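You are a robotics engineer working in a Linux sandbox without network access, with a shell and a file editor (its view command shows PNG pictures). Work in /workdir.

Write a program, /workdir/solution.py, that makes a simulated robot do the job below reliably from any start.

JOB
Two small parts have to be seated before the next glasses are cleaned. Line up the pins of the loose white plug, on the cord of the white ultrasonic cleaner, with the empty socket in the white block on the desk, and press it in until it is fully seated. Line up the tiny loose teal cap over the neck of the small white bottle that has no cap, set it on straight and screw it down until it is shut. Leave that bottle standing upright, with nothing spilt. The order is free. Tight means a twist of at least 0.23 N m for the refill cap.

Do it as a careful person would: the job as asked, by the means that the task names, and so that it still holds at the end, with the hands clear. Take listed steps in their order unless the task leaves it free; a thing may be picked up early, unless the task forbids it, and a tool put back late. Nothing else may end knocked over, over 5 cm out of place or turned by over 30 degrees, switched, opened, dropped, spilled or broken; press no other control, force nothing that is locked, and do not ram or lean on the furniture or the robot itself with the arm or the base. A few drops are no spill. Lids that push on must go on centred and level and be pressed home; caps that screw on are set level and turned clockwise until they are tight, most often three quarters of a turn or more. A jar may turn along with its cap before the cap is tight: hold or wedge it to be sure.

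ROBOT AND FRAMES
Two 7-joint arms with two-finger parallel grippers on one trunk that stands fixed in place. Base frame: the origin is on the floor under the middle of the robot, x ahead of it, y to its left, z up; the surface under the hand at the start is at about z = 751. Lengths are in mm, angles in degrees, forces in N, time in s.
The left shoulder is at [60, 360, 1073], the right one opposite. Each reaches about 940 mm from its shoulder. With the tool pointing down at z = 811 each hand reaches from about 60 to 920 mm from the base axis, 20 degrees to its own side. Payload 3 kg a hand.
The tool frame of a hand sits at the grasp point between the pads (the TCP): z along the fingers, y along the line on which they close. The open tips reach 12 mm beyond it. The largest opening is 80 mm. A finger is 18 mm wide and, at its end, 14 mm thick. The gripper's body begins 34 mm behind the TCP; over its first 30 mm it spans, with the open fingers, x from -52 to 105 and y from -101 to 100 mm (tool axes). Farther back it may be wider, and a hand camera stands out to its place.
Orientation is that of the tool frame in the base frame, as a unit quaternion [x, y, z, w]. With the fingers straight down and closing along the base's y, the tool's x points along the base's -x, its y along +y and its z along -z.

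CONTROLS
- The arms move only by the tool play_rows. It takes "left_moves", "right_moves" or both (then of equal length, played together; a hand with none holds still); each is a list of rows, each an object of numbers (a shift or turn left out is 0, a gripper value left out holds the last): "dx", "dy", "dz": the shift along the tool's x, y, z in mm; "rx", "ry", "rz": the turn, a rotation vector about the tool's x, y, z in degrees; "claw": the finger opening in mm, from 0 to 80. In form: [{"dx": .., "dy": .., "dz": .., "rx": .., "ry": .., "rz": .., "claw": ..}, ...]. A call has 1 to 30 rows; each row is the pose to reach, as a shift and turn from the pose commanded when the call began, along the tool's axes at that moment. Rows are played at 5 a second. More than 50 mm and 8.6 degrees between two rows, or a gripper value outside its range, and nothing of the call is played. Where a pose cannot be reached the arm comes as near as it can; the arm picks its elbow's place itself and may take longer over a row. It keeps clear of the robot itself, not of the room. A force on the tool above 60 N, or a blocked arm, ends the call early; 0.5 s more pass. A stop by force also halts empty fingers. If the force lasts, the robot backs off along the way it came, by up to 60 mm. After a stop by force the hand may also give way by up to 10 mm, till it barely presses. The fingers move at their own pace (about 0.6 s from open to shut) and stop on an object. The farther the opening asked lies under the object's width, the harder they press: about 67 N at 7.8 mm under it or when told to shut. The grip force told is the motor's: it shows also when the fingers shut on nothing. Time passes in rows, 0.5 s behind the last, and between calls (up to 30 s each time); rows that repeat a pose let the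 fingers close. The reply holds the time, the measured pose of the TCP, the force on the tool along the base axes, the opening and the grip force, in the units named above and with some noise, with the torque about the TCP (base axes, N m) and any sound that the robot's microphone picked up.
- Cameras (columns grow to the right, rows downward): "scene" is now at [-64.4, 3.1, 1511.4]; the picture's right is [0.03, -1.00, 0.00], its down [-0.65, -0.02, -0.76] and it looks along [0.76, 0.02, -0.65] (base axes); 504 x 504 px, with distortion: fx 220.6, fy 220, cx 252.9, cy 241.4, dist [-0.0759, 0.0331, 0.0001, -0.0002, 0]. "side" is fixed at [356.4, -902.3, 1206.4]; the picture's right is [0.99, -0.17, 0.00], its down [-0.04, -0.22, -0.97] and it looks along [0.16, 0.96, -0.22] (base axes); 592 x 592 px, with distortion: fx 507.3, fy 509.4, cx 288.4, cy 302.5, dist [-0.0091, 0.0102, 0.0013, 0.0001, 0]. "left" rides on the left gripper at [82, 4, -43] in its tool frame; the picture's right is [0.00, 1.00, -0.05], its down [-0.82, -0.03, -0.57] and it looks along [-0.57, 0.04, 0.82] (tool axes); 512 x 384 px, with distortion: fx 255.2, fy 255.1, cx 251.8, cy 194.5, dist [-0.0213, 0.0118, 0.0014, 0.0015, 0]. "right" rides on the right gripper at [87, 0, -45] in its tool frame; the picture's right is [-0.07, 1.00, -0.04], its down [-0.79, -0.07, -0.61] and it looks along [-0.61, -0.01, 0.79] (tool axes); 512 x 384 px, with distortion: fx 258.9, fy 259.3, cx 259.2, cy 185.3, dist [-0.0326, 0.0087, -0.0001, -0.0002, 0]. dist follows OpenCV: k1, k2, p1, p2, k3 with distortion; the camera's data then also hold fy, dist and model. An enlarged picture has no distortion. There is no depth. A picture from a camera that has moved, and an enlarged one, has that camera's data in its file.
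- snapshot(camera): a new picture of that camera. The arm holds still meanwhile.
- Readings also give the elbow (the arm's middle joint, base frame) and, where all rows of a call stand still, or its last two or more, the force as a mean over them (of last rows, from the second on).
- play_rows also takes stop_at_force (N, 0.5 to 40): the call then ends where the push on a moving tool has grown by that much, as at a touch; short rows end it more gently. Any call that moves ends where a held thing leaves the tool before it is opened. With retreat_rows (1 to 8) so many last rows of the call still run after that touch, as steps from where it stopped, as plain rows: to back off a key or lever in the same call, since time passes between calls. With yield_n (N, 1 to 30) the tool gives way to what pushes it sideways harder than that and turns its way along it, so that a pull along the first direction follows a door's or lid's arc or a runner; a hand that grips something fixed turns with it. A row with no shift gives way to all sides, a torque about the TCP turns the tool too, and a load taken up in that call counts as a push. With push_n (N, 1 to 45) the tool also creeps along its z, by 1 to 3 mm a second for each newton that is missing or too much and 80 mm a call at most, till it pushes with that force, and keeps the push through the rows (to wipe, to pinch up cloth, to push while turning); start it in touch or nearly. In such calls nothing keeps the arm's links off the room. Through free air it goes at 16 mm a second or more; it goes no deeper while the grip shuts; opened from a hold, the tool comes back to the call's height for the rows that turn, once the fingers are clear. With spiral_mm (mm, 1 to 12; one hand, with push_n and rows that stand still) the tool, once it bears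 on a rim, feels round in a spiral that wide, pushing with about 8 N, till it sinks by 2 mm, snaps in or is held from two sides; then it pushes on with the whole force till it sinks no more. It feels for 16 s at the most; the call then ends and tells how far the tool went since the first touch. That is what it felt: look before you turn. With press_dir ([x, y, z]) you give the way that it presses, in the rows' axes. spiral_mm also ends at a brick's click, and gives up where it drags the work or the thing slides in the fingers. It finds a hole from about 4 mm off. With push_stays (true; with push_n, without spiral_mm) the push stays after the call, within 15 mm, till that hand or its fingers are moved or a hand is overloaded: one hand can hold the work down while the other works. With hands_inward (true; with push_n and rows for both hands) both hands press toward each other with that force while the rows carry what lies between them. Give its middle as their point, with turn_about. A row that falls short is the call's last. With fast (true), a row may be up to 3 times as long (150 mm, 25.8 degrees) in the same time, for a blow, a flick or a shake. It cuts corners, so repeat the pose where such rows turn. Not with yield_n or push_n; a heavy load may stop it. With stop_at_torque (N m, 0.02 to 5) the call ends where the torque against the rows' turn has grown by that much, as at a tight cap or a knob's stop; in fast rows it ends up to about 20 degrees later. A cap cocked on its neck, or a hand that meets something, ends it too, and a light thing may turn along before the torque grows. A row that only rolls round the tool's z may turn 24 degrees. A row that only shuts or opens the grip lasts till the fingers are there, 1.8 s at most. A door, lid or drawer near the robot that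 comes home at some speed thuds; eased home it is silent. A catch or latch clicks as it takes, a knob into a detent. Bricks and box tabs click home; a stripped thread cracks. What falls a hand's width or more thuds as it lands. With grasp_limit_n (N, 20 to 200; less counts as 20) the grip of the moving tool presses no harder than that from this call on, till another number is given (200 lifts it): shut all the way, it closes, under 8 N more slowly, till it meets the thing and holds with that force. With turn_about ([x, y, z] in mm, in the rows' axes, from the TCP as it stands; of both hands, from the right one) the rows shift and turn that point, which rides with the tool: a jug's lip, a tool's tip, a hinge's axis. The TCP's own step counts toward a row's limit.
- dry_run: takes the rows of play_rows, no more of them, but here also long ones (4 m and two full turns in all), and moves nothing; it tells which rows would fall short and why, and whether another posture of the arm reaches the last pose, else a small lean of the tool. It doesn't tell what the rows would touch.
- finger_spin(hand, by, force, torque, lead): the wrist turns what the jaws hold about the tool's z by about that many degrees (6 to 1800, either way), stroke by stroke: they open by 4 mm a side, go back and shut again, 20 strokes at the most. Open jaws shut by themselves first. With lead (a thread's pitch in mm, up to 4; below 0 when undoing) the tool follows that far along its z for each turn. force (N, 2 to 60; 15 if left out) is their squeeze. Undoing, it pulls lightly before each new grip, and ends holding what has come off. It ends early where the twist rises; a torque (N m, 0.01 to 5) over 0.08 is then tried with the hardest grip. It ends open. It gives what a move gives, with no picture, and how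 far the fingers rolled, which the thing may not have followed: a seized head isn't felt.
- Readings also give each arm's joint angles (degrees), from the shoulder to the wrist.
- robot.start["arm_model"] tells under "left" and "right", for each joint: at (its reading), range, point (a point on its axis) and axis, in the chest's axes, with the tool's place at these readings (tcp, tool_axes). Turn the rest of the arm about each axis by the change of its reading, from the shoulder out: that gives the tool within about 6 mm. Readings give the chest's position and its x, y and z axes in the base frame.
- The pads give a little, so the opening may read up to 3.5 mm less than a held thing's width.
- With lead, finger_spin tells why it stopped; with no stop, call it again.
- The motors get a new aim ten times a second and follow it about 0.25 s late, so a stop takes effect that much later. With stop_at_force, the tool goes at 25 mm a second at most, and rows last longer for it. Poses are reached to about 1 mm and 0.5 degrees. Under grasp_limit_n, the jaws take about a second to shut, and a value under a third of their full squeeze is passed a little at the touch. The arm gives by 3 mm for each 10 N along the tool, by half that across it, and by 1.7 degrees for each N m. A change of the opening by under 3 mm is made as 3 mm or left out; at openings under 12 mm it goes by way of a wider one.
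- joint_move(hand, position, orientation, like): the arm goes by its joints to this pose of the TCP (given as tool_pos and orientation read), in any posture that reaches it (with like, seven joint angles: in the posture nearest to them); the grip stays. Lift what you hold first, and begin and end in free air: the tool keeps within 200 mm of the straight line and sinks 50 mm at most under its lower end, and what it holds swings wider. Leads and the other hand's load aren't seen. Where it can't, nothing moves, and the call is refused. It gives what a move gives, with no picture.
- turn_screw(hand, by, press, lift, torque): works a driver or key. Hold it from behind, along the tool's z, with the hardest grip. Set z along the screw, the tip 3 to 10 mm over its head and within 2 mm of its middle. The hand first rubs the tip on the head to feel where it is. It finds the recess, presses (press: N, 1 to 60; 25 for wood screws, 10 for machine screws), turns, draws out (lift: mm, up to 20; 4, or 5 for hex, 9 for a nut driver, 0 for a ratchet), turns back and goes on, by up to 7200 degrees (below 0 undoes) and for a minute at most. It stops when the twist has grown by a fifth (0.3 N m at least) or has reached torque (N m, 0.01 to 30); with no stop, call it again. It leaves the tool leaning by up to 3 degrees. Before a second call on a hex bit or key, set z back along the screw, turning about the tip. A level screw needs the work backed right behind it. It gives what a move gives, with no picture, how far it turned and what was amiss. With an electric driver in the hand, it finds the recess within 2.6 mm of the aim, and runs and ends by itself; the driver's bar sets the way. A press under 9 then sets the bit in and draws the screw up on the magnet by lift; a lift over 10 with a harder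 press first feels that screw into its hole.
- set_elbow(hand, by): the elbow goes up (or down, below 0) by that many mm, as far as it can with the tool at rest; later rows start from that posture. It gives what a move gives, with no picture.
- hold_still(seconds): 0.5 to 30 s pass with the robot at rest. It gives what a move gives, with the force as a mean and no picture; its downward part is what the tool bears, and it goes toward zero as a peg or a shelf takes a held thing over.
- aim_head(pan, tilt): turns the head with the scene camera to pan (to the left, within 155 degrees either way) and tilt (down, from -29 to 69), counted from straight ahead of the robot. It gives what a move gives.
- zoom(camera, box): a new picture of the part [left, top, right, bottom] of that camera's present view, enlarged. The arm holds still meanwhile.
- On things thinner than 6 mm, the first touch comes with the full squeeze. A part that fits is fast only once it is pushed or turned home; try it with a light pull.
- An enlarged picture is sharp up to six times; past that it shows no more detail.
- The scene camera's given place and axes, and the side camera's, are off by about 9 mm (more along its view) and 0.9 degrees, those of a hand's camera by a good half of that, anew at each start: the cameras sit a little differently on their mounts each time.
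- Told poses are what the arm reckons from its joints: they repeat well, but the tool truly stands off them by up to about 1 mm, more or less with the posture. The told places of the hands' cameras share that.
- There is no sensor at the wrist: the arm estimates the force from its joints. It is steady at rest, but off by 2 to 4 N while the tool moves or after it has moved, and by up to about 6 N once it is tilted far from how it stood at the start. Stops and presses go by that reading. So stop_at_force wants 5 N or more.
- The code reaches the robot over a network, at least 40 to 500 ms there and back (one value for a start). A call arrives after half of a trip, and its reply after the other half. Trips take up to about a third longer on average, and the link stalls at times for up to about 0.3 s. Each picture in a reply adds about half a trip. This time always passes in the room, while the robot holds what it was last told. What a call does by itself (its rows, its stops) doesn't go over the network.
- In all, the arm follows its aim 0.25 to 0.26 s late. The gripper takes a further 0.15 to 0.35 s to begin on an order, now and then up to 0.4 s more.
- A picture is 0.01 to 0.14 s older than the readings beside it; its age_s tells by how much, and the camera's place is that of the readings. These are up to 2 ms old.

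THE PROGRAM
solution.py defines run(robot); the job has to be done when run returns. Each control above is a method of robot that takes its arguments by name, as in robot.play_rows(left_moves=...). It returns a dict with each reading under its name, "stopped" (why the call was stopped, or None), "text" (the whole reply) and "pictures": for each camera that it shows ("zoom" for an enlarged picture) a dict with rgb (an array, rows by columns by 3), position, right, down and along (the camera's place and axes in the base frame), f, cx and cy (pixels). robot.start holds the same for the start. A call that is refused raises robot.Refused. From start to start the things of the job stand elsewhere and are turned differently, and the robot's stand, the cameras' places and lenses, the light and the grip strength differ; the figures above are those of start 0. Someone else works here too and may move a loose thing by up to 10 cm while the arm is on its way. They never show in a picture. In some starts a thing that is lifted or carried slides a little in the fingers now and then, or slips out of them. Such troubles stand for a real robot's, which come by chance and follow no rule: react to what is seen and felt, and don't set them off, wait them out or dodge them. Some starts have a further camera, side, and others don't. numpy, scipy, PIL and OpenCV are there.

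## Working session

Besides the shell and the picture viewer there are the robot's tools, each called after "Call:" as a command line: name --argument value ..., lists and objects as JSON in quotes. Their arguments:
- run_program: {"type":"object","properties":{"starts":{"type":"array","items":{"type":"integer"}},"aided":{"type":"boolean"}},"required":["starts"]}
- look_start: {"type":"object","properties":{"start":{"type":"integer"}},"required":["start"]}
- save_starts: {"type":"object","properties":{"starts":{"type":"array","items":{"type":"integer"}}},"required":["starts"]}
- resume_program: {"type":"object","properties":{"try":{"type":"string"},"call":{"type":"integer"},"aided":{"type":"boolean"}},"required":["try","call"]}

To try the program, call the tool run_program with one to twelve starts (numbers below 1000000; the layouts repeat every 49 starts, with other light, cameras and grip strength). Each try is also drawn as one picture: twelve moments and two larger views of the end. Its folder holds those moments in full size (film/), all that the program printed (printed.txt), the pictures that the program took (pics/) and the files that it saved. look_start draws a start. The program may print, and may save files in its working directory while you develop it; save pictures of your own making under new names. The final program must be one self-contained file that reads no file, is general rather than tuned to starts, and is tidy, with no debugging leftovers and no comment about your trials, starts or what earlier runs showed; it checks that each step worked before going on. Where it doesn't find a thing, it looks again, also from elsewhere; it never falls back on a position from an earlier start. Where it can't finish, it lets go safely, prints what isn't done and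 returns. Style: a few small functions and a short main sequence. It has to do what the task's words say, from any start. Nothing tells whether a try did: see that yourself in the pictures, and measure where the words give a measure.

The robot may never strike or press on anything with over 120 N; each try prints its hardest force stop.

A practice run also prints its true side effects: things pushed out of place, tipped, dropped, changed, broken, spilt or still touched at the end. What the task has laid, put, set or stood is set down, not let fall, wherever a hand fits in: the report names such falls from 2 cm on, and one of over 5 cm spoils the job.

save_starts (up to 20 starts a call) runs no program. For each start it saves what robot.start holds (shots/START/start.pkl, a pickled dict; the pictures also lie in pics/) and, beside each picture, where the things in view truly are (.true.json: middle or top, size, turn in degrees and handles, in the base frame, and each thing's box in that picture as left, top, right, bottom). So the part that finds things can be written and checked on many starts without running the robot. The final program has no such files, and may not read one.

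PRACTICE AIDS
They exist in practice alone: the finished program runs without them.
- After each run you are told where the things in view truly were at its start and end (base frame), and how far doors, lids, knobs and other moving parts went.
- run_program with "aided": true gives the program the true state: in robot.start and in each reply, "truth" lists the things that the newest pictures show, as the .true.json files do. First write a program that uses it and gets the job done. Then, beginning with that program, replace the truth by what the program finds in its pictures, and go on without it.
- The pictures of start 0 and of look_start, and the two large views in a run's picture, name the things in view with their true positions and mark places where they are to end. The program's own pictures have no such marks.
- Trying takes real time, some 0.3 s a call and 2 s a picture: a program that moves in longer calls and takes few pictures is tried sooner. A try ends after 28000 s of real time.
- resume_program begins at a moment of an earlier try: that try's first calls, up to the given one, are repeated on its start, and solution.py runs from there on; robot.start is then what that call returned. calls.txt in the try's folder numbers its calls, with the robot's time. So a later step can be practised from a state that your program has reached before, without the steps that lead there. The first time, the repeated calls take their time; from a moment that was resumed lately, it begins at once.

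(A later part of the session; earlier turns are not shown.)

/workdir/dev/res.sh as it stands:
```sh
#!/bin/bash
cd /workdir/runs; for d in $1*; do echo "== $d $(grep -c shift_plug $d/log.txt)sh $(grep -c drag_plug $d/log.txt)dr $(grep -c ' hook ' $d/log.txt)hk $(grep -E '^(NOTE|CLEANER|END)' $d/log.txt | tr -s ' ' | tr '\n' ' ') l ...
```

```bash
cd /workdir && dev/res.sh 091; for d in runs/091*; do echo $d $(grep ' stroke ' $d/log.txt | awk '{printf "%s%s ", $3, ($0 ~ /gap 45/ ? "*" : "")}' | cut -c1-400); done; grep -vE "^   #|measure|stroke|  press|find_bottle|socket_is" runs/091_start556/log.txt | cut -c1-200 | head -150
```

```text
== 091_start519 0sh 0dr 1hk NOTE CAP [ 0. 0. 47.] PLUG [-13. 1. 0.] CLEANER moved [0. 0. 0.] END 703.8  leant: thud:0
TROUBLE shut_bottle the cap did not become tight 
== 091_start532 0sh 0dr 1hk NOTE CAP [ 0. 0. 48.] PLUG [-14. 1. -1.] CLEANER moved [0. 0. 0.] END 508.3  leant: thud:0
== 091_start536 0sh 0dr 1hk NOTE CAP [ 0. 0. 48.] PLUG [-13. -1. 0.] CLEANER moved [0. 0. 0.] END 676.1  leant: thud:0
== 091_start537 0sh 0dr 1hk NOTE CAP [ 0. 0. 47.] PLUG [-13. 1. 0.] CLEANER moved [0. 0. 0.] END 678.0  leant: thud:0
TROUBLE shut_bottle joint_move was refused: it found no way there; nothing moved 
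== 091_start539 4sh 1dr 2hk NOTE CAP [ 0. 0. 48.] PLUG [-14. -1. 0.] CLEANER moved [-18. -16. 0.] END 1442.0  leant: thud:1
TROUBLE plug_in the plug has turned in the fingers 
TROUBLE plug_in the plug was not found 
TROUBLE plug_in the plug could not be laid within reach 
== 091_start540 0sh 1dr 1hk NOTE CAP [ 0. 0. 48.] PLUG [-14. -1. 0.] CLEANER moved [-7. -5. 0.] END 645.6  leant: thud:0
== 091_start547 1sh 0dr 2hk NOTE CAP [ 0. 0. 47.] PLUG [-14. -2. 0.] CLEANER moved [0. 0. 0.] END 825.2  leant: thud:0
TROUBLE plug_in the plug has turned in the fingers 
== 091_start548 0sh 0dr 2hk NOTE CAP [ 0. 0. 47.] PLUG [-13. 0. 0.] CLEANER moved [0. 0. 0.] END 782.2  leant: thud:0
== 091_start552 0sh 0dr 1hk NOTE CAP [ 0. 0. 47.] PLUG [-13. 1. 0.] CLEANER moved [0. 0. 0.] END 718.7  leant: thud:0
== 091_start556 8sh 7dr 2hk NOTE CAP [ 0. 0. 48.] PLUG [-181. 95. -50.] CLEANER moved [-18. -12. 0.] END 2598.0  leant: thud:0
TROUBLE plug_in the plug has turned in the fingers 
TROUBLE plug_in the plug is no longer where it was seen 
TROUBLE plug_in the plug was not found 
TROUBLE plug_in the plug was not found 
TROUBLE plug_in the plug was not found 
TROUBLE plug_in the plug was not found 
TROUBLE plug_in the plug was not found 
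TROUBLE plug_in the plug could not be laid within reach 
TROUBLE plug_in the fingers missed what they should take 
TROUBLE plug_in the plug could not be laid within reach 
TROUBLE plug_in the plug was not found 
TROUBLE plug_in the plug was not found 
== 091_start557 1sh 0dr 3hk NOTE CAP [ 0. 0. 48.] PLUG [-14. 0. 0.] CLEANER moved [ 8. -51. 0.] END 937.7  leant: thud:0
== 091_start561 0sh 0dr 2hk NOTE CAP [ 0. 0. 47.] PLUG [-13. 1. 0.] CLEANER moved [0. 0. 0.] END 679.8  leant: thud:0
TROUBLE plug_in the plug has slid in the fingers 
runs/091_start519 -0.09 -0.11 -0.09 0.00 0.02 -0.12 -0.02 0.00 0.07 -0.12 0.09 0.17 0.43* 0.22* 0.03 0.22 0.40* 0.10* 0.17 0.40* 0.39*
runs/091_start532 -0.05 -0.01 -0.08 0.08 -0.24 0.01 -0.01 -0.09 -0.04 0.34 0.49* 0.47*
runs/091_start536 0.12 0.15* 0.01 -0.36 0.00 -0.10 -0.02 0.06 0.04 -0.14 -0.10 -0.22 -0.03 -0.47 -0.11 -0.01 -0.02 -0.07 0.45 0.50* 0.61*
runs/091_start537 -0.15 -0.25 -0.01 -0.06 -0.35 -0.09 -0.11 -0.16 -0.02 0.14 0.42* 0.24* 0.20 0.35* 0.50*
runs/091_start539 -0.02 -0.17 0.12 -0.01* 0.00 -0.08 0.02 -0.01 0.00 0.23 0.40* 0.54*
runs/091_start540 -0.07 -0.07 -0.01 -0.04 0.00 -0.13 -0.02 -0.02 0.41 0.44* 0.43*
runs/091_start547 -0.14 -0.05 -0.05 0.01 -0.27 0.07 -0.20 -0.02 -0.04 0.59 0.48* 0.41*
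runs/091_start548 -0.14 -0.13 -0.17 -0.09 -0.14 -0.01 -0.23 -0.02 -0.01 0.07 0.01 0.38 0.26* 0.29 0.46* 0.46*
runs/091_start552 -0.10 -0.01 0.02 -0.05 -0.04 -0.02 -0.03 -0.02 0.39 0.45* 0.47*
runs/091_start556 -0.01 0.07 0.08 0.07 -0.04 -0.05 0.04 0.04 0.27 0.46* 0.44*
runs/091_start557 0.04 0.00 -0.02 -0.03 -0.01 -0.01 -0.15 -0.07 0.00 0.02 -0.01 -0.01 -0.04 -0.03 0.01 -0.04 -0.02 0.09 0.23 0.39* 0.15* 0.14 0.42* 0.36*
runs/091_start561 0.04 -0.04 0.01 -0.09 -0.02 -0.02 0.02 -0.09 -0.04 -0.22 -0.04 0.01 -0.13 -0.20 -0.03 0.01 -0.05 0.06 0.35 0.31* 0.31*
#54 survey  socket [ 919.2 -171.7  819.6] yaw -90.7 [ 1.5 -2.3 -1.3  0.8  0.4  0.4] [-1.7  3.5 -1.5 -0.2 -0.1 -0.1] [ 1.6 -0.4  6.6 -0.1 -0.3  0.2] n=10 (6s)
#71 spot_plug [703.57   6.29 771.25]  
#86 spot_plug [703.86   7.75 771.93]  
#86 fit_plug [695.8   3.9 768.3] z[-0.47 -0.55  0.7 ] h-99 share 0.92 n4 sc 96 
#86 find_plug [695.8   3.9 768.3] z[-0.47 -0.55  0.7 ] h-99 | arr(120, 3)  (14s)
#91 plan_plugging  NONE 
#91 plan_handing Plan(-1.01 h) [646.6 -18.3 982.4] z[-0.19 -0.98  0.  ] h-101 {ENDH l30 r48 h0.0 a-0 w-1} hold 2.6 (21s)
  confirm plug 0.95 [-0.07 -0.2   0.7 ] [-0.14  1.47 -0.06]
  confirm plug 0.94 [-0.21 -0.13  0.8 ] [-0.15  2.34 -0.3 ]
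  aloft 0.79 [ 1.06 -0.92  0.83] [-1.21 -3.96  0.27] (array([-0.66,  0.12, -0.73]), 90, 93)
  aloft 0.82 [ 0.72 -0.83  0.83] [-0.26 -0.94  0.28] (array([-0.22,  0.02,  0.02]), 90, 90)
  aloft 0.89 [ 0.64 -0.15  0.19] [-0.66  2.15  0.68] (array([-0.5 ,  0.27, -0.19]), 90, 88)
  confirm plug 0.97 [-0.09  0.04 -0.08] [ 0.64 -1.48 -0.24]
  confirm plug 0.93 [ 3.43  0.94 -0.61] [-2.65 -0.74 -2.48]
  in hand 0.96 [-0.22  2.88  1.68] [-7.15 -1.43 -0.33]
#183 insert_plug FAILED the plug has turned in the fingers
#185 hand_over FAILED the plug has turned in the fingers
TROUBLE plug_in the plug has turned in the fingers 
#208 spot_plug [697.99 -99.74 773.53]  
#223 spot_plug [695.88 -94.73 771.53]  
#223 fit_plug [ 701.3 -102.3  762. ] z[-0.94  0.02  0.33] h-2 share 0.96 n4 sc 91 
#223 find_plug [ 701.3 -102.3  762. ] z[-0.94  0.02  0.33] h-2 | arr(120, 3)  (12s)
#228 plan_plugging  NONE 
#228 plan_handing Plan(-0.02 h) [685.4 -73.8 924.6] z[-0.51 -0.86  0.  ] h59 {END l35 r-36 h0.0 a0 w-299} hold 1.5 (24s)
  confirm plug 0.95 [ 0.03 -0.13  0.3 ] [ 0.65 -0.17  0.49]
  confirm plug 0.92 [ 0.62 -0.1   0.88] [0.58 2.09 0.86]
  aloft 0.83 [-0.56 -0.01 -0.24] [1.4  1.74 1.21] (array([-0.55, -0.41,  0.54]), 89, 91)
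  aloft 0.89 [-0.69  0.31 -0.2 ] [0.5  3.45 1.04] (array([-0.68, -0.27,  0.14]), 89, 93)
  aloft 0.59 [6.16 5.61 2.31] [-15.58  -8.79  -4.44] (array([-0.18, -2.66,  8.73]), 92, 84)
  confirm plug 0.55 [ 0.16 -1.53  5.51] [-6.7 -9.7  5.1]
#289 insert_plug FAILED the plug is no longer where it was seen
#299 hand_over FAILED the plug is no longer where it was seen
TROUBLE plug_in the plug is no longer where it was seen 
#321 spot_plug [677.57 -40.71 769.82]  
#339 spot_plug [678.56 -36.24 765.35]  
#339 fit_plug [691.2 -42.1 757.6] z[-0.22  0.06 -0.97] h76 share 0.89 n4 sc 78 
#339 find_plug [691.2 -42.1 757.6] z[-0.22  0.06 -0.97] h76 | arr(120, 3)  (11s)
#344 plan_plugging  NONE 
#344 plan_handing   (5s)
#344 plan_shifting Plan(-6.05 right [ 29.  35.   1. 105. -24.  30.  64.] [713.5 -52.1 833.9] z[ 0.29 -0.   -0.96] h180) {side l17 r-180 h0.0 a0 w14} 
#344 plan_dragging Plan(2.84 right [ 20.  34.  14. 100. -11.  47. -52.] [664.1 -35.4 877.9] z[-0. -0. -1.] h-71)  
#361 drag_plug   
#378 spot_plug [717.62 -63.66 766.35]  
#397 spot_plug [716.74 -62.61 765.24]  
#397 fit_plug [731.  -65.  756.1] z[-0.17 -0.01 -0.99] h89 share 0.85 n4 sc 77 
#397 find_plug [731.  -65.  756.1] z[-0.17 -0.01 -0.99] h89 | arr(120, 3)  (14s)
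#402 plan_plugging  NONE 
#402 plan_handing   (6s)
#402 plan_shifting Plan(-5.96 left [ 32.  46.   3.  88. -24.  31.  53.] [709.9 -65.1 831.6] z[ 0.35 -0.01 -0.94] h-178) {side l20 r-180 h0.0 a0 w2} 
  confirm plug 0.84 [-2.45  0.3   0.9 ] [-2.79  1.69 -0.05]
  confirm plug 0.62 [-1.65 -0.11 -0.3 ] [ 3.17 -0.14  2.58]
#436 shift_plug   
#455 spot_plug [726.82 -69.78 765.47]  
#471 spot_plug [728.02 -68.16 764.07]  
#471 fit_plug [739.4 -67.  756.5] z[-0.19 -0.02 -0.98] h95 share 0.88 n4 sc 88 
#471 find_plug [739.4 -67.  756.5] z[-0.19 -0.02 -0.98] h95 | arr(120, 3)  (12s)
#476 plan_plugging  NONE 
#476 plan_handing   (6s)
#476 plan_shifting Plan(-5.91 right [ 25.  37.  -1. 104. -16.  22.  34.] [660.5 -51.8 832.5] z[ 0.31 -0.1  -0.95] h163) {side l19 r-180 h0.0 a-0 w-22} 
  confirm plug 0.9 [0.44 0.02 0.13] [0.97 0.73 0.8 ]
  confirm plug 0.62 [ 0.14 -0.04  0.32] [-0.41 -0.32  1.76]
#509 shift_plug   
#528 spot_plug [687.87 -59.86 762.46]  
#545 spot_plug [636.03 -97.   757.33]  
#545 fit_plug FAILED the plug was not found
#545 find_plug FAILED the plug was not found
TROUBLE plug_in the plug was not found 
#568 spot_plug [636.27 -97.31 756.76]  
#585 spot_plug [684.43 -60.49 766.34]  
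#585 fit_plug FAILED the plug was not found
#585 find_plug FAILED the plug was not found
TROUBLE plug_in the plug was not found 
#607 spot_plug [631.31 -93.88 760.14]  
#624 spot_plug [688.39 -61.94 764.46]  
#624 fit_plug [697.4 -64.2 757.1] z[-0.19  0.05 -0.98] h78 share 0.86 n4 sc 79 
#624 find_plug [697.4 -64.2 757.1] z[-0.19  0.05 -0.98] h78 | arr(120, 3)  (11s)
#629 plan_plugging  NONE 
#629 plan_handing   
#629 plan_shifting Plan(-5.37 left [  29.   47.    8.   80.  -16.   47. -135.] [726.6 -67.9 836.2] z[ 0.15  0.02 -0.99] h2) {side l9 r-178 h0.0 a-0 w2} 
#629 plan_dragging Plan(3.48 left [ 17.  36.  17. 101.  -3.  39. -56.] [662.6 -39.1 872.4] z[ 0.05 -0.17 -0.98] h105)  
#646 drag_plug   
#664 spot_plug [719.74 -78.45 765.54]  
#685 spot_plug [ 639.22 -100.4   755.04]  
#685 fit_plug FAILED the plug was not found
#685 find_plug FAILED the plug was not found
TROUBLE plug_in the plug was not found 
#706 spot_plug [723.95 -82.55 761.95]  
#726 spot_plug [720.9  -79.69 763.54]  
#726 fit_plug [734.1 -81.5 755.8] z[-0.11  0.02 -0.99] h84 share 0.90 n4 sc 80 
#726 find_plug [734.1 -81.5 755.8] z[-0.11  0.02 -0.99] h84 | arr(120, 3)  (13s)
#731 plan_plugging  NONE 
#731 plan_handing   
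#731 plan_shifting Plan(-5.02 right [ 17.  48.   2.  77.  15.  56. 107.] [ 695.7 -148.5  808.6] z[ 0.07  0.91 -0.41] h85) {END l14 r-168 h0.0 a0 w1} 
#731 plan_dragging Plan(3.24 right [ 19.  36.  11.  96. -20.  53. -60.] [660.8 -61.8 872.4] z[ 0.04 -0.17 -0.98] h-77)  
#744 drag_plug   
#761 spot_plug [717.16 -81.12 765.8 ]  
#778 spot_plug [720.13 -78.18 763.42]  
#778 fit_plug FAILED the plug was not found
#778 find_plug FAILED the plug was not found
TROUBLE plug_in the plug was not found 
#799 spot_plug [719.74 -80.76 764.93]  
#818 spot_plug [720.97 -78.31 764.4 ]  
#818 fit_plug FAILED the plug was not found
#818 find_plug FAILED the plug was not found
TROUBLE plug_in the plug was not found 
#840 spot_plug [718.95 -81.09 767.06]  
#856 spot_plug [720.02 -81.04 765.12]  
#856 fit_plug [734.1 -81.2 755.1] z[-0.1 -0.  -1. ] h86 share 0.90 n4 sc 87 
#856 find_plug [734.1 -81.2 755.1] z[-0.1 -0.  -1. ] h86 | arr(120, 3)  (11s)
#861 plan_plugging  NONE 
#861 plan_handing   (5s)
#861 plan_shifting Plan(-4.86 right [  15.   43.   10.   87.  -13.   47. -145.] [734.4 -79.8 835.5] z[ 0.08 -0.01 -1.  ] h-2) {side l4 r180 h0.0 a0 w2} 
#861 plan_dragging Plan(3.84 right [ 18.  36.  11.  99.  -9.  46. -76.] [656.9 -51.6 865.8] z[-0. -0. -1.] h-70)  
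#878 drag_plug   
#895 spot_plug [726.93 -74.66 766.89]  
#911 spot_plug [721.95 -80.53 764.33]  
#911 fit_plug [736.1 -80.4 754.4] z[-0.06  0.   -1.  ] h87 share 0.91 n4 sc 90 
#911 find_plug [736.1 -80.4 754.4] z[-0.06  0.   -1.  ] h87 | arr(120, 3)  (13s)
#916 plan_plugging  NONE 
#916 plan_handing   (5s)
#916 plan_shifting Plan(-5.94 left [  29.   50.    8.   78.  -23.   39. -134.] [721.1 -80.5 831.6] z[ 0.29 -0.01 -0.96] h-1) {side l17 r180 h0.0 a0 w2} 
  confirm plug 0.95 [0.37 0.78 1.24] [-0.38 -0.55 -0.05]
  confirm plug 0.91 [0.28 0.69 0.24] [-0.33 -0.95  0.17]
#951 shift_plug   
#970 spot_plug [734.16 -85.72 768.87]  
#989 spot_plug [730.45 -82.5  764.82]  
#989 fit_plug [745.1 -81.4 755.5] z[-0.12 -0.01 -0.99] h89 share 0.90 n4 sc 87 
#989 find_plug [745.1 -81.4 755.5] z[-0.12 -0.01 -0.99] h89 | arr(120, 3)  (12s)
#994 plan_plugging  NONE 
#994 plan_handing   
#994 plan_shifting Plan(-5.35 left [ 35.  54.   0.  70. -10.  45.  41.] [685.  -71.9 833.8] z[ 0.22 -0.05 -0.97] h170) {side l13 r-180 h0.0 a0 w-10} 
  confirm plug 0.92 [-0.91  0.34 -0.15] [ 0.2   0.65 -0.01]
  confirm plug 0.74 [-2.65  0.17 -0.16] [-0.38  0.28 -1.44]
#1028 shift_plug   
#1047 spot_plug [ 641.97 -107.04  750.83]  
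#1063 spot_plug [694.36 -78.37 767.82]  
#1063 fit_plug [707.5 -77.7 756.3] z[-0.15  0.04 -0.99] h81 share 0.88 n4 sc 69 
#1063 find_plug [707.5 -77.7 756.3] z[-0.15  0.04 -0.99] h81 | arr(120, 3)  (12s)
#1068 plan_plugging  NONE 
#1068 plan_handing   
#1068 plan_shifting Plan(-5.30 right [  14.   41.   12.   91.  -10.   48. -153.] [714.  -80.  836.5] z[ 0.02  0.01 -1.  ] h-7) {side l1 r-180 h0.0 a0 w-10} 
  confirm plug 0.89 [ 0.46 -0.04  0.18] [ 0.02 -2.44 -0.1 ]
  confirm plug 0.88 [0.69 0.29 0.29] [ 0.14 -0.68 -0.28]
#1101 shift_plug   
TROUBLE plug_in the plug could not be laid within reach 
#1123 spot_plug [703.57 -81.56 765.37]  
#1141 spot_plug [635.26 -98.99 753.14]  
#1141 fit_plug [714.2 -80.2 756.4] z[-0.16  0.02 -0.99] h80 share 0.90 n4 sc 85 
#1141 find_plug [714.2 -80.2 756.4] z[-0.16  0.02 -0.99] h80 | arr(120, 3)  (12s)
#1147 plan_plugging  NONE 
```

```bash
cd /workdir && for s in 539 547 557 561; do echo == $s; grep -vE "^   #|measure|stroke|  press|find_bottle|socket_is|hook|_cap|spot_plug|find_plug |screw" runs/091_start$s/log.txt | cut -c1-190 | head -70; done; grep -B3 -A6 REFUSED runs/091_start537/long.txt | cut -c1-220; grep -E "^   #17[0-9] " runs/091_start556/long.txt | cut -c1-200
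```

```text
== 539
#54 survey  socket [ 844.3 -198.7  831.2] yaw -86.3 [-1.8 -0.2  2.2  0.  -0.6 -0.1] [-1.3  5.5  1.8 -0.2 -0.1  0. ] [ 2.3 -2.3  7.  -0.1  0.2  0. ] n=10 (6s)
#85 fit_plug [590.2 -33.6 782.1] z[ 0.23 -0.27  0.93] h40 share 0.89 n4 sc 69 
#90 plan_plugging Plan(-1.58 right [ -8.  43.  19. 104.  56.  65.  40.] [ 805.7 -201.1  835.9] z[ 0.74  0.05 -0.67] h-176) {sideH l63 r25 h0.1 a0 w76} 
#90 plan_handing Plan(-2.80 h) [ 565.4  -65.  1003.4] z[ 0.56 -0.11  0.82] h-101 {sideH l21 r8 h2.3 a0 w-119} hold 2.0 (29s)
#90 plan_shifting Plan(0.64 left [ 51.  50.   3.  76. -38.  80. -78.] [560.8 -72.5 838.3] z[ 0.66 -0.02 -0.75] h26) {END l41 r36 h0.0 a0 w-14} 
  confirm plug 0.89 [0.35 0.37 0.61] [ 0.8  -0.86  0.15]
  confirm plug 0.9 [0.6  0.9  1.46] [-2.26 -0.48  0.26]
#123 shift_plug   
#155 fit_plug [626.2 -53.2 779.2] z[-0.36  0.46  0.81] h45 share 0.95 n4 sc 84 
#160 plan_plugging Plan(-0.76 right [  51.   34.  -24.  102.   14.   50. -123.] [ 805.1 -201.2  835.1] z[ 0.83  0.05 -0.56] h4) {side l4 r1 h2.0 a0 w-321} 
  confirm plug 0.91 [0.26 0.42 0.45] [ 0.58  1.12 -0.25]
  confirm plug 0.92 [0.77 1.43 0.61] [ 0.19 -1.41  2.71]
  in hand 0.96 [ 0.12 -7.79 -1.94] [-14.19  -0.94   2.51]
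#193 insert_plug FAILED the plug has turned in the fingers
TROUBLE plug_in the plug has turned in the fingers 
#230 fit_plug FAILED the plug was not found
TROUBLE plug_in the plug was not found 
#268 fit_plug [561.1 -28.  777.8] z[-0.91  0.02  0.41] h-78 share 0.73 n4 sc 98 
#273 plan_plugging  NONE 
#273 plan_handing   (22s)
#273 plan_shifting Plan(0.52 left [ 37.  28.  18. 126. -99.  55. -29.] [630.5 -49.9 863.4] z[-0.19 -0.08 -0.98] h24) {side l56 r-10 h0.1 a0 w11} 
  confirm plug 0.66 [-0.39  0.96  0.03] [ 6.91 -3.46  0.29]
  confirm plug 0.63 [-0.79  1.89  0.03] [16.99 -6.4  -1.2 ]
#305 shift_plug   
#341 fit_plug [569.4  18.8 776.6] z[-0.74  0.39  0.54] h-117 share 0.89 n4 sc 99 
#346 plan_plugging  NONE 
#346 plan_handing   (8s)
#346 plan_shifting  NONE 
#346 plan_dragging Plan(2.69 left [ 31.  25.  21. 121. -78.  59. -43.] [600.9 -78.4 882.8] z[ 0.27  0.72 -0.64] h70)  
#360 drag_plug   
#392 fit_plug [591.2 -34.5 773.1] z[-0.97 -0.23 -0.  ] h-173 share 0.87 n4 sc 100 
#397 plan_plugging  NONE 
#397 plan_handing   (6s)
#397 plan_shifting Plan(-5.52 left [ 20.  35.  19. 101. -15.  48. -99.] [646.5 -53.7 853.8] z[-0.  0. -1.] h39) {side l0 r176 h0.5 a-0 w4} 
  confirm plug 0.76 [-0.22  0.94  3.45] [-8.18 -3.59 -2.48]
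  confirm plug 0.94 [-0.59  1.22 -0.88] [-1.89 -0.48 -0.77]
#430 shift_plug   
#469 fit_plug [655.7 -48.2 775.3] z[-0.85 -0.47  0.24] h-59 share 0.89 n4 sc 111 
#474 plan_plugging  NONE 
#474 plan_handing   (6s)
#474 plan_shifting Plan(-3.23 right [ 16.  31.  13. 106. -13.  38.  20.] [626.3 -48.8 854.7] z[ 0.1   0.03 -0.99] h-161) {side l6 r4 h0.4 a-0 w2} 
  confirm plug 0.9 [0.07 0.   1.11] [-3.23  1.1   0.44]
  confirm plug 0.86 [ 0.63 -0.01  0.16] [-2.42  1.92 -0.12]
#506 shift_plug   
TROUBLE plug_in the plug could not be laid within reach 
#544 fit_plug [638.6 -48.2 776.1] z[-0.69 -0.23  0.68] h-72 share 0.89 n4 sc 99 
#549 plan_plugging  NONE 
#549 plan_handing Plan(-0.39 h) [ 565.4  -65.  1003.4] z[ 0.56 -0.11  0.82] h-101 {sideH l57 r18 h0.0 a0 w-8} hold 2.3 (9s)
  confirm plug 0.86 [ 0.6   0.61 -1.62] [ 0.11 -0.89  0.33]
  confirm plug 0.85 [ 0.04  0.92 -0.03] [-1.04  2.32  0.63]
  aloft 0.8 [ 1.76 -3.34 -2.08] [  8.25 -10.31   3.46] (array([-1.2 ,  0.66, -0.04]), 48, 44)
  aloft 0.78 [ 1.71 -2.68 -3.  ] [11.17 -7.93  3.61] (array([0.3 , 0.83, 0.06]), 48, 46)
  aloft 0.8 [-1.18 -0.33  0.91] [ 3.05  0.76 -0.4 ] (array([ 0.1 ,  0.31, -0.51]), 47, 49)
  confirm plug 0.95 [-0.93 -1.49  0.18] [-3.22 -5.38 -1.99]
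  confirm plug 0.92 [-0.36 -1.39 -0.18] [-4.51 -4.88 -1.37]
  in hand 0.99 [-0.39 -1.48 -1.96] [-2.19 -0.15  0.1 ]
  enter 4.0 [[ -19.   56.   33.   88. -102.   19.  -98.]] (array([30.27]), array([83.05]))
  near 1080.1 [788.1, -202.7, 837.5] F [0.0, 1.8, -1.1] gap 36.1 ([805.0, -201.0, 831.0], -86.0, 89) ([845.0, -198.0, 831.0], -86.0, 90)
  touch 12.6 1083.1 [802.6, -201.5, 838.4] F [2.2, 1.6, -2.2] gap 36.1 ([819.0, -200.0, 832.0], -86.0, 89)
  in 7.2 1084.9 [808.0, -200.9, 838.2] F [-7.9, 1.1, 0.5] gap 36.1 ([825.0, -200.0, 832.0], -86.0, 89)
#650 insert_plug   
#650 hand_over   
  touch 13.6 1101.5 [783.0, -199.3, 832.4] F [2.7, 2.0, -3.3] gap 0.0 ([825.0, -200.0, 832.0], -86.0, 89)
  after 1125.4 [758.2, -202.4, 832.8] F [2.8, 1.8, -3.1] gap 0.0 ([831.0, -199.0, 831.0], -88.0, 90) ([845.0, -198.0, 831.0], -86.0, 90)
#683 press_plug   
NOTE CAP [ 0.  0. 48.] PLUG [-14.  -1.   0.]
CLEANER moved [-18. -16.   0.]
END 1442.0
== 547
#59 survey  socket [921.9 -51.3 831.3] yaw -82.7 [ 0.9  0.7  5.7 -0.3  0.1  0.7] [7.5 1.4 7.2 0.1 0.4 0.2] [-2.5 -4.8 -2.8  0.  -0.5 -0.7] n=11 (7s)
#93 fit_plug [877.5  87.7 781. ] z[ 0.32 -0.33  0.89] h-135 share 0.92 n4 sc 113 
#99 plan_plugging  NONE 
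#99 plan_handing   
#99 plan_shifting Plan(0.09 left [  0.  55.  27.  78. 115.  -1.  38.] [732.1  78.2 828.7] z[-0.01 -0.81 -0.59] h-91) {side l53 r-42 h0.0 a0 w-58} 
  confirm plug 0.92 [ 1.14 -3.36 -3.11] [-0.77  1.62 -1.42]
  confirm plug 0.93 [-0.08 -3.54 -0.8 ] [-1.01  4.97 -1.06]
#134 shift_plug   
#168 fit_plug [734.5   9.3 780.7] z[-0.01 -0.47  0.88] h180 share 0.96 n4 sc 133 
#174 plan_plugging Plan(0.97 right [ -12.   62.   56.   79.  -49.   56. -199.] [882.1 -56.4 833.5] z[ 0.94  0.12 -0.31] h7) {side l10 r-4 h0.0 a0 w-60} 
  confirm plug 0.96 [ 0.49 -1.12 -0.9 ] [-0.41 -1.26  0.4 ]
  confirm plug 0.97 [ 0.15 -0.78 -0.47] [-0.23  0.61  0.58]
  in hand 0.89 [-1.23  1.32  2.38] [-9.7   3.01  4.85]
  enter 4.0 [[  14.   72.   12.   54. -154.   33.  -27.]] (array([70.75]), array([31.37]))
  near 306.1 [868.8, -59.3, 831.4] F [2.2, 1.8, 0.6] gap 39.7 ([884.0, -58.0, 832.0], -83.0, 100) ([922.0, -52.0, 832.0], -83.0, 90)
  touch 20.8 308.0 [874.7, -58.1, 830.8] F [1.9, 1.7, 0.4] gap 39.4 ([890.0, -57.0, 832.0], -83.0, 101)
  spiral 20.4 322.9 [873.8, -47.9, 836.3] F [-6.8, 0.6, 1.3] gap 39.1 ([889.0, -47.0, 837.0], -84.0, 100)
  in 20.6 324.5 [873.7, -48.8, 836.3] F [-3.3, 0.6, 1.0] gap 39.1 ([889.0, -47.0, 837.0], -83.0, 101)
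  in hand 0.97 [-0.22  0.54  3.73] [-22.66   2.89  -1.06]
#226 insert_plug FAILED the plug has turned in the fingers
TROUBLE plug_in the plug has turned in the fingers 
#263 fit_plug [732.3 -30.  780. ] z[-0.34 -0.34  0.88] h123 share 0.99 n4 sc 132 
#268 plan_plugging Plan(2.58 right [  -9.   62.   53.   71.  -43.   67. -185.] [882.4 -56.3 834.4] z[ 0.89  0.11 -0.44] h7) {side l6 r0 h0.0 a0 w-41} 
  confirm plug 0.97 [-0.08 -0.65 -0.71] [-0.58  0.32 -1.13]
  confirm plug 0.94 [-0.43 -0.99 -0.68] [-0.92 -0.47 -1.7 ]
  in hand 0.9 [ 0.69  0.01 -0.25] [-1.06 -3.7  -5.11]
  enter 4.0 [[  13.   75.    8.   45. -120.   11.  -69.]] (array([49.24]), array([52.35]))
  near 438.5 [866.9, -58.3, 834.8] F [0.6, 0.1, 0.5] gap 39.4 ([883.0, -57.0, 832.0], -85.0, 92) ([922.0, -52.0, 832.0], -83.0, 90)
  touch 17.9 440.8 [875.1, -56.5, 833.5] F [0.4, 0.9, -0.7] gap 39.4 ([891.0, -55.0, 831.0], -85.0, 92)
  spiral 4.9 454.1 [888.1, -54.9, 834.6] F [-0.3, 0.3, 0.8] gap 38.9 ([904.0, -54.0, 831.0], -85.0, 91)
  in 4.9 454.9 [888.1, -54.9, 834.6] F [-3.8, -1.0, 1.7] gap 38.9 ([904.0, -54.0, 831.0], -85.0, 90)
#307 insert_plug   
  touch 13.1 471.3 [861.3, -58.8, 832.2] F [1.8, 0.8, 0.1] gap 0.0 ([904.0, -54.0, 831.0], -85.0, 90)
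  after 487.4 [826.7, -61.7, 833.0] F [3.1, 0.9, 1.4] gap 0.0 ([908.0, -54.0, 832.0], -83.0, 90) ([922.0, -52.0, 832.0], -83.0, 90)
#332 press_plug   
NOTE CAP [ 0.  0. 47.] PLUG [-14.  -2.   0.]
CLEANER moved [0. 0. 0.]
END 825.2
== 557
#59 survey  socket [795.9 -61.2 822. ] yaw -86.8 [-0.8 -0.8  6.9  0.2 -0.3 -0.2] [  5.8   0.  -10.1   0.7   0.4  -0. ] [ -1.7  -0.1 -13.   -0.4   0.1  -0.2] n=11 (7s)
#92 fit_plug [627.9  22.2 771.2] z[-0.29 -0.39  0.88] h144 share 0.92 n4 sc 112 
#97 plan_plugging  NONE 
#97 plan_handing Plan(-2.11 h) [513.3  73.1 984.8] z[-0.12 -0.99  0.  ] h-97 {END l31 r-12 h0.0 a-0 w119} hold 2.6 (15s)
#97 plan_shifting Plan(0.45 left [ 36.  27.   4. 116. -55.  38.  45.] [570.7  29.1 848.1] z[ 0.38 -0.18 -0.91] h94) {END l31 r-12 h0.0 a-0 w-50} 
  confirm plug 0.87 [0.25 1.5  1.26] [ -1.55 -10.48  -1.4 ]
  confirm plug 0.9 [ 1.78  1.11 -0.28] [-1.35  0.2  -1.56]
#130 shift_plug   
#164 fit_plug [608.   -9.1 770.7] z[-0.32 -0.4   0.86] h139 share 0.92 n4 sc 120 
#169 plan_plugging  NONE 
#169 plan_handing Plan(-2.61 h) [513.3  73.1 984.8] z[-0.12 -0.99  0.  ] h-97 {END l32 r-12 h0.0 a0 w124} hold 2.6 (14s)
  confirm plug 0.94 [-0.51  0.26  0.61] [ 0.08  3.2  -0.27]
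  confirm plug 0.96 [ 0.2  -0.05  0.07] [ 0.3   0.99 -0.41]
  aloft 0.84 [-0.09 -1.42 -0.78] [ 0.96  0.88 -0.75] (array([-0.69, -0.2 , -0.26]), 90, 89)
  aloft 0.84 [-0.38 -1.57 -0.96] [ 1.36  0.7  -0.52] (array([-0.72, -0.38,  0.01]), 90, 89)
  aloft 0.86 [-0.21  0.19 -0.01] [-0.69 -0.03 -0.07] (array([-0.6 , -0.4 ,  0.19]), 90, 89)
  confirm plug 0.93 [-0.68 -0.82  0.04] [ 0.63 -0.23 -0.13]
  confirm plug 0.91 [ 0.11 -0.26 -0.36] [-0.17 -0.03 -0.78]
  in hand 0.98 [-0.3   0.3   0.29] [-1.07 -0.42 -0.55]
  enter 4.0 [[  44.   53.  -24.   88. -138.   20.  -12.]] (array([47.97]), array([52.84]))
  near 450.0 [740.6, -64.9, 824.7] F [-3.3, 0.2, -1.0] gap 35.9 ([757.0, -64.0, 822.0], -87.0, 91) ([796.0, -62.0, 822.0], -87.0, 90)
  touch 7.2 453.4 [760.2, -63.7, 824.5] F [-9.8, -1.5, 0.0] gap 35.9 ([776.0, -63.0, 822.0], -87.0, 91)
  in 5.8 454.4 [761.6, -63.6, 824.8] F [-14.1, -2.3, 0.5] gap 35.9 ([778.0, -63.0, 822.0], -87.0, 91)
#262 insert_plug   
#262 hand_over   
  touch 12.5 469.3 [735.5, -64.1, 822.9] F [-3.6, 2.9, -4.0] gap 0.0 ([778.0, -63.0, 823.0], -87.0, 89)
  after 488.8 [700.5, -66.4, 823.9] F [0.5, 3.3, -0.3] gap 0.0 ([782.0, -62.0, 822.0], -87.0, 90) ([796.0, -62.0, 822.0], -87.0, 90)
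#285 press_plug   
NOTE CAP [ 0.  0. 48.] PLUG [-14.   0.   0.]
CLEANER moved [  8. -51.   0.]
END 937.7
== 561
#57 survey  socket [ 775.6 -186.2  833.2] yaw -95.0 [ 0.8 -1.1  0.8  0.3  0.2 -0.1] [-3.9  2.3  2.3 -0.5 -0.   0.2] [ 1.4  4.6  4.5 -0.2 -0.1  0. ] n=10 (6s)
#89 fit_plug [605.7  30.3 783.1] z[0.16 0.44 0.89] h-20 share 0.92 n4 sc 115 
#94 plan_plugging Plan(1.59 right [  -7.   32.   38.  122.  -28.   14. -188.] [ 737.7 -182.9  838.6] z[ 0.64 -0.06 -0.77] h175) {side l22 r7 h0.0 a0 w-243} 
  confirm plug 0.96 [-0.37  0.09 -0.28] [-0.36 -0.87  0.35]
  confirm plug 0.94 [-0.52 -0.04 -0.1 ] [-0.28 -1.41  0.35]
  in hand 0.59 [ 0.3  -0.28 -0.74] [-4.46 -0.09  3.87]
#128 insert_plug FAILED the plug has slid in the fingers
TROUBLE plug_in the plug has slid in the fingers 
#164 fit_plug [653.4 -64.7 783.5] z[-0.33 -0.34  0.88] h142 share 0.96 n4 sc 134 
#169 plan_plugging Plan(2.29 right [ -17.   32.   41.  121.  -37.   21. -182.] [ 735.3 -182.7  834.5] z[ 0.98 -0.09 -0.17] h-5) {side l18 r-0 h0.0 a0 w-56} 
  confirm plug 0.97 [-0.39  0.13 -0.2 ] [ 1.42 -0.39 -0.22]
  confirm plug 0.95 [-1.38 -0.6  -1.75] [-0.74 -0.47  0.17]
  in hand 0.92 [-0.32  0.6  -0.72] [ 0.52 -0.61  0.03]
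  enter 4.0 [[  29.   42.  -10.  111. -149.   51.   -8.]] (array([60.55]), array([35.17]))
  near 289.9 [718.5, -180.8, 834.5] F [-1.9, -3.6, -2.6] gap 36.0 ([735.0, -183.0, 835.0], -95.0, 90) ([775.0, -187.0, 834.0], -95.0, 90)
  touch 6.6 293.1 [739.0, -183.3, 833.7] F [-7.0, -2.6, -0.7] gap 36.0 ([756.0, -185.0, 834.0], -95.0, 90)
  in 5.1 293.9 [740.5, -183.4, 833.7] F [-11.0, -3.3, -0.3] gap 36.0 ([757.0, -185.0, 834.0], -95.0, 90)
#206 insert_plug   
  touch 12.9 308.3 [715.0, -180.8, 834.3] F [-1.9, -6.5, 0.5] gap 0.0 ([757.0, -185.0, 834.0], -95.0, 90)
  after 325.8 [681.5, -177.3, 834.3] F [-1.8, -4.7, -1.8] gap 0.0 ([762.0, -186.0, 834.0], -95.0, 90) ([775.0, -187.0, 834.0], -95.0, 90)
#231 press_plug   
NOTE CAP [ 0.  0. 47.] PLUG [-13.   1.   0.]
CLEANER moved [0. 0. 0.]
END 679.8
   #247 joint r 403.1 [382.5, -197.3, 1262.6] F [-0.8, 1.8, -1.8] Tz -0.49 -0.4 gap 39.6 0.1 [ 17. -40.  26. 134. -36.  84.   2.]  
   #248 joint r 404.9 [298.3, -58.2, 1263.5] F [0.0, -1.0, -0.2] Tz -0.46 -0.36 gap 39.6 0.1 [ 38. -39.  31. 136. -46.  79.  -2.]  
   #249 joint r 406.6 [167.0, 51.1, 1232.4] F [0.6, -0.3, -0.9] Tz -0.48 -0.46 gap 39.6 0.0 [ 57. -35.  36. 141. -60.  70.  -8.]  
REFUSED 250 joint_move it found no way there; nothing moved [ 64. -23.  37. 148. -81.  62. -16.] [ 120.  102. 1121.] from [57.1, -35.3, 36.4, 141.3, -60.0, 70.1, -8.1]
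   #251 play_ l 408.3 [333.3, 8.0, 797.6] F [0.6, -3.2, -3.4] Tz -0.5 -0.47 gap 69.8 0.0 [24. 51. 18. 98. 14. 98. 23.]  
   #252 play_ l 410.2 [378.6, -4.3, 814.7] F [-2.1, -1.3, -2.4] Tz -0.44 -0.37 gap 69.8 0.0 [ 24.  55.  18.  86.  13. 105.  24.]  
   #253 play_ l 412.0 [394.1, -8.9, 872.3] F [0.9, 0.7, -1.9] Tz -0.29 -0.36 gap 69.8 0.1 [ 23.  51.  18.  84.  14. 111.  26.]  
#253 screw_cap FAILED joint_move was refused: it found no way there; nothing moved
TROUBLE shut_bottle joint_move was refused: it found no way there; nothing moved 
   #254 joint l 414.0 [398.2, 61.7, 965.1] F [0.6, -1.5, -0.2] Tz -0.26 -0.44 gap 69.8 0.0 [ 18.  31.  21.  98.   5. 112.  25.]  
   #170 joint l 244.5 [529.1, 271.9, 1064.7] F [0.4, -1.4, 0.2] Tz -0.01 -0.39 gap 56.0 0.0 [-19.  -3.  19. 123.  28.  78. -22.]  
   #171 joint l 246.6 [478.5, 372.9, 1157.3] F [0.1, -0.6, 0.1] Tz -0.08 -0.44 gap 56.0 0.0 [ -7. -22.   2. 128.   7.  80. -17.]  
   #172 joint l 247.7 [400.2, 480.0, 1199.7] F [0.3, 0.0, 0.8] Tz 0.01 -0.27 gap 56.0 0.1 [-10. -36.  -7. 134.  -4.  82. -15.]  
   #173 play_ r 249.0 [644.0, -25.6, 1004.6] F [-0.4, 1.9, 0.1] Tz -0.03 -0.29 gap 36.0 35.6 [-19.  24.  46. 121. 138.  40. -66.]  
   #174 play_ r 252.3 [647.3, -19.4, 824.2] F [1.4, 2.1, 0.7] Tz -0.11 0.06 gap 36.0 36.1 [37. 41. -8. 96.  7. 43. 37.]  
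   #175 play_ r 254.7 [654.5, -32.6, 824.8] F [1.2, 1.1, 0.4] Tz -0.1 -0.01 gap 36.0 36.2 [ 25.  41.   4.  96.  -5.  43. -20.]  
   #176 play_ r 257.0 [662.1, -46.2, 824.5] F [1.8, 1.8, -1.4] Tz -0.11 0.01 gap 36.0 35.8 [ 13.  42.  17.  96. -16.  44. -78.]  
   #177 play_ r 259.4 [669.6, -57.9, 824.7] F [1.7, 3.0, -0.2] Tz -0.07 -0.08 gap 36.0 35.8 [   2.   46.   28.   95.  -28.   47. -136.]  
   #178 play_ r 263.7 [841.1, -171.1, 822.6] F [-0.1, 2.7, 0.8] Tz 0.05 -0.22 gap 36.0 35.9 [ 56.  91. -72.  86. -23. -29. -79.]  
   #179 zoom right
```

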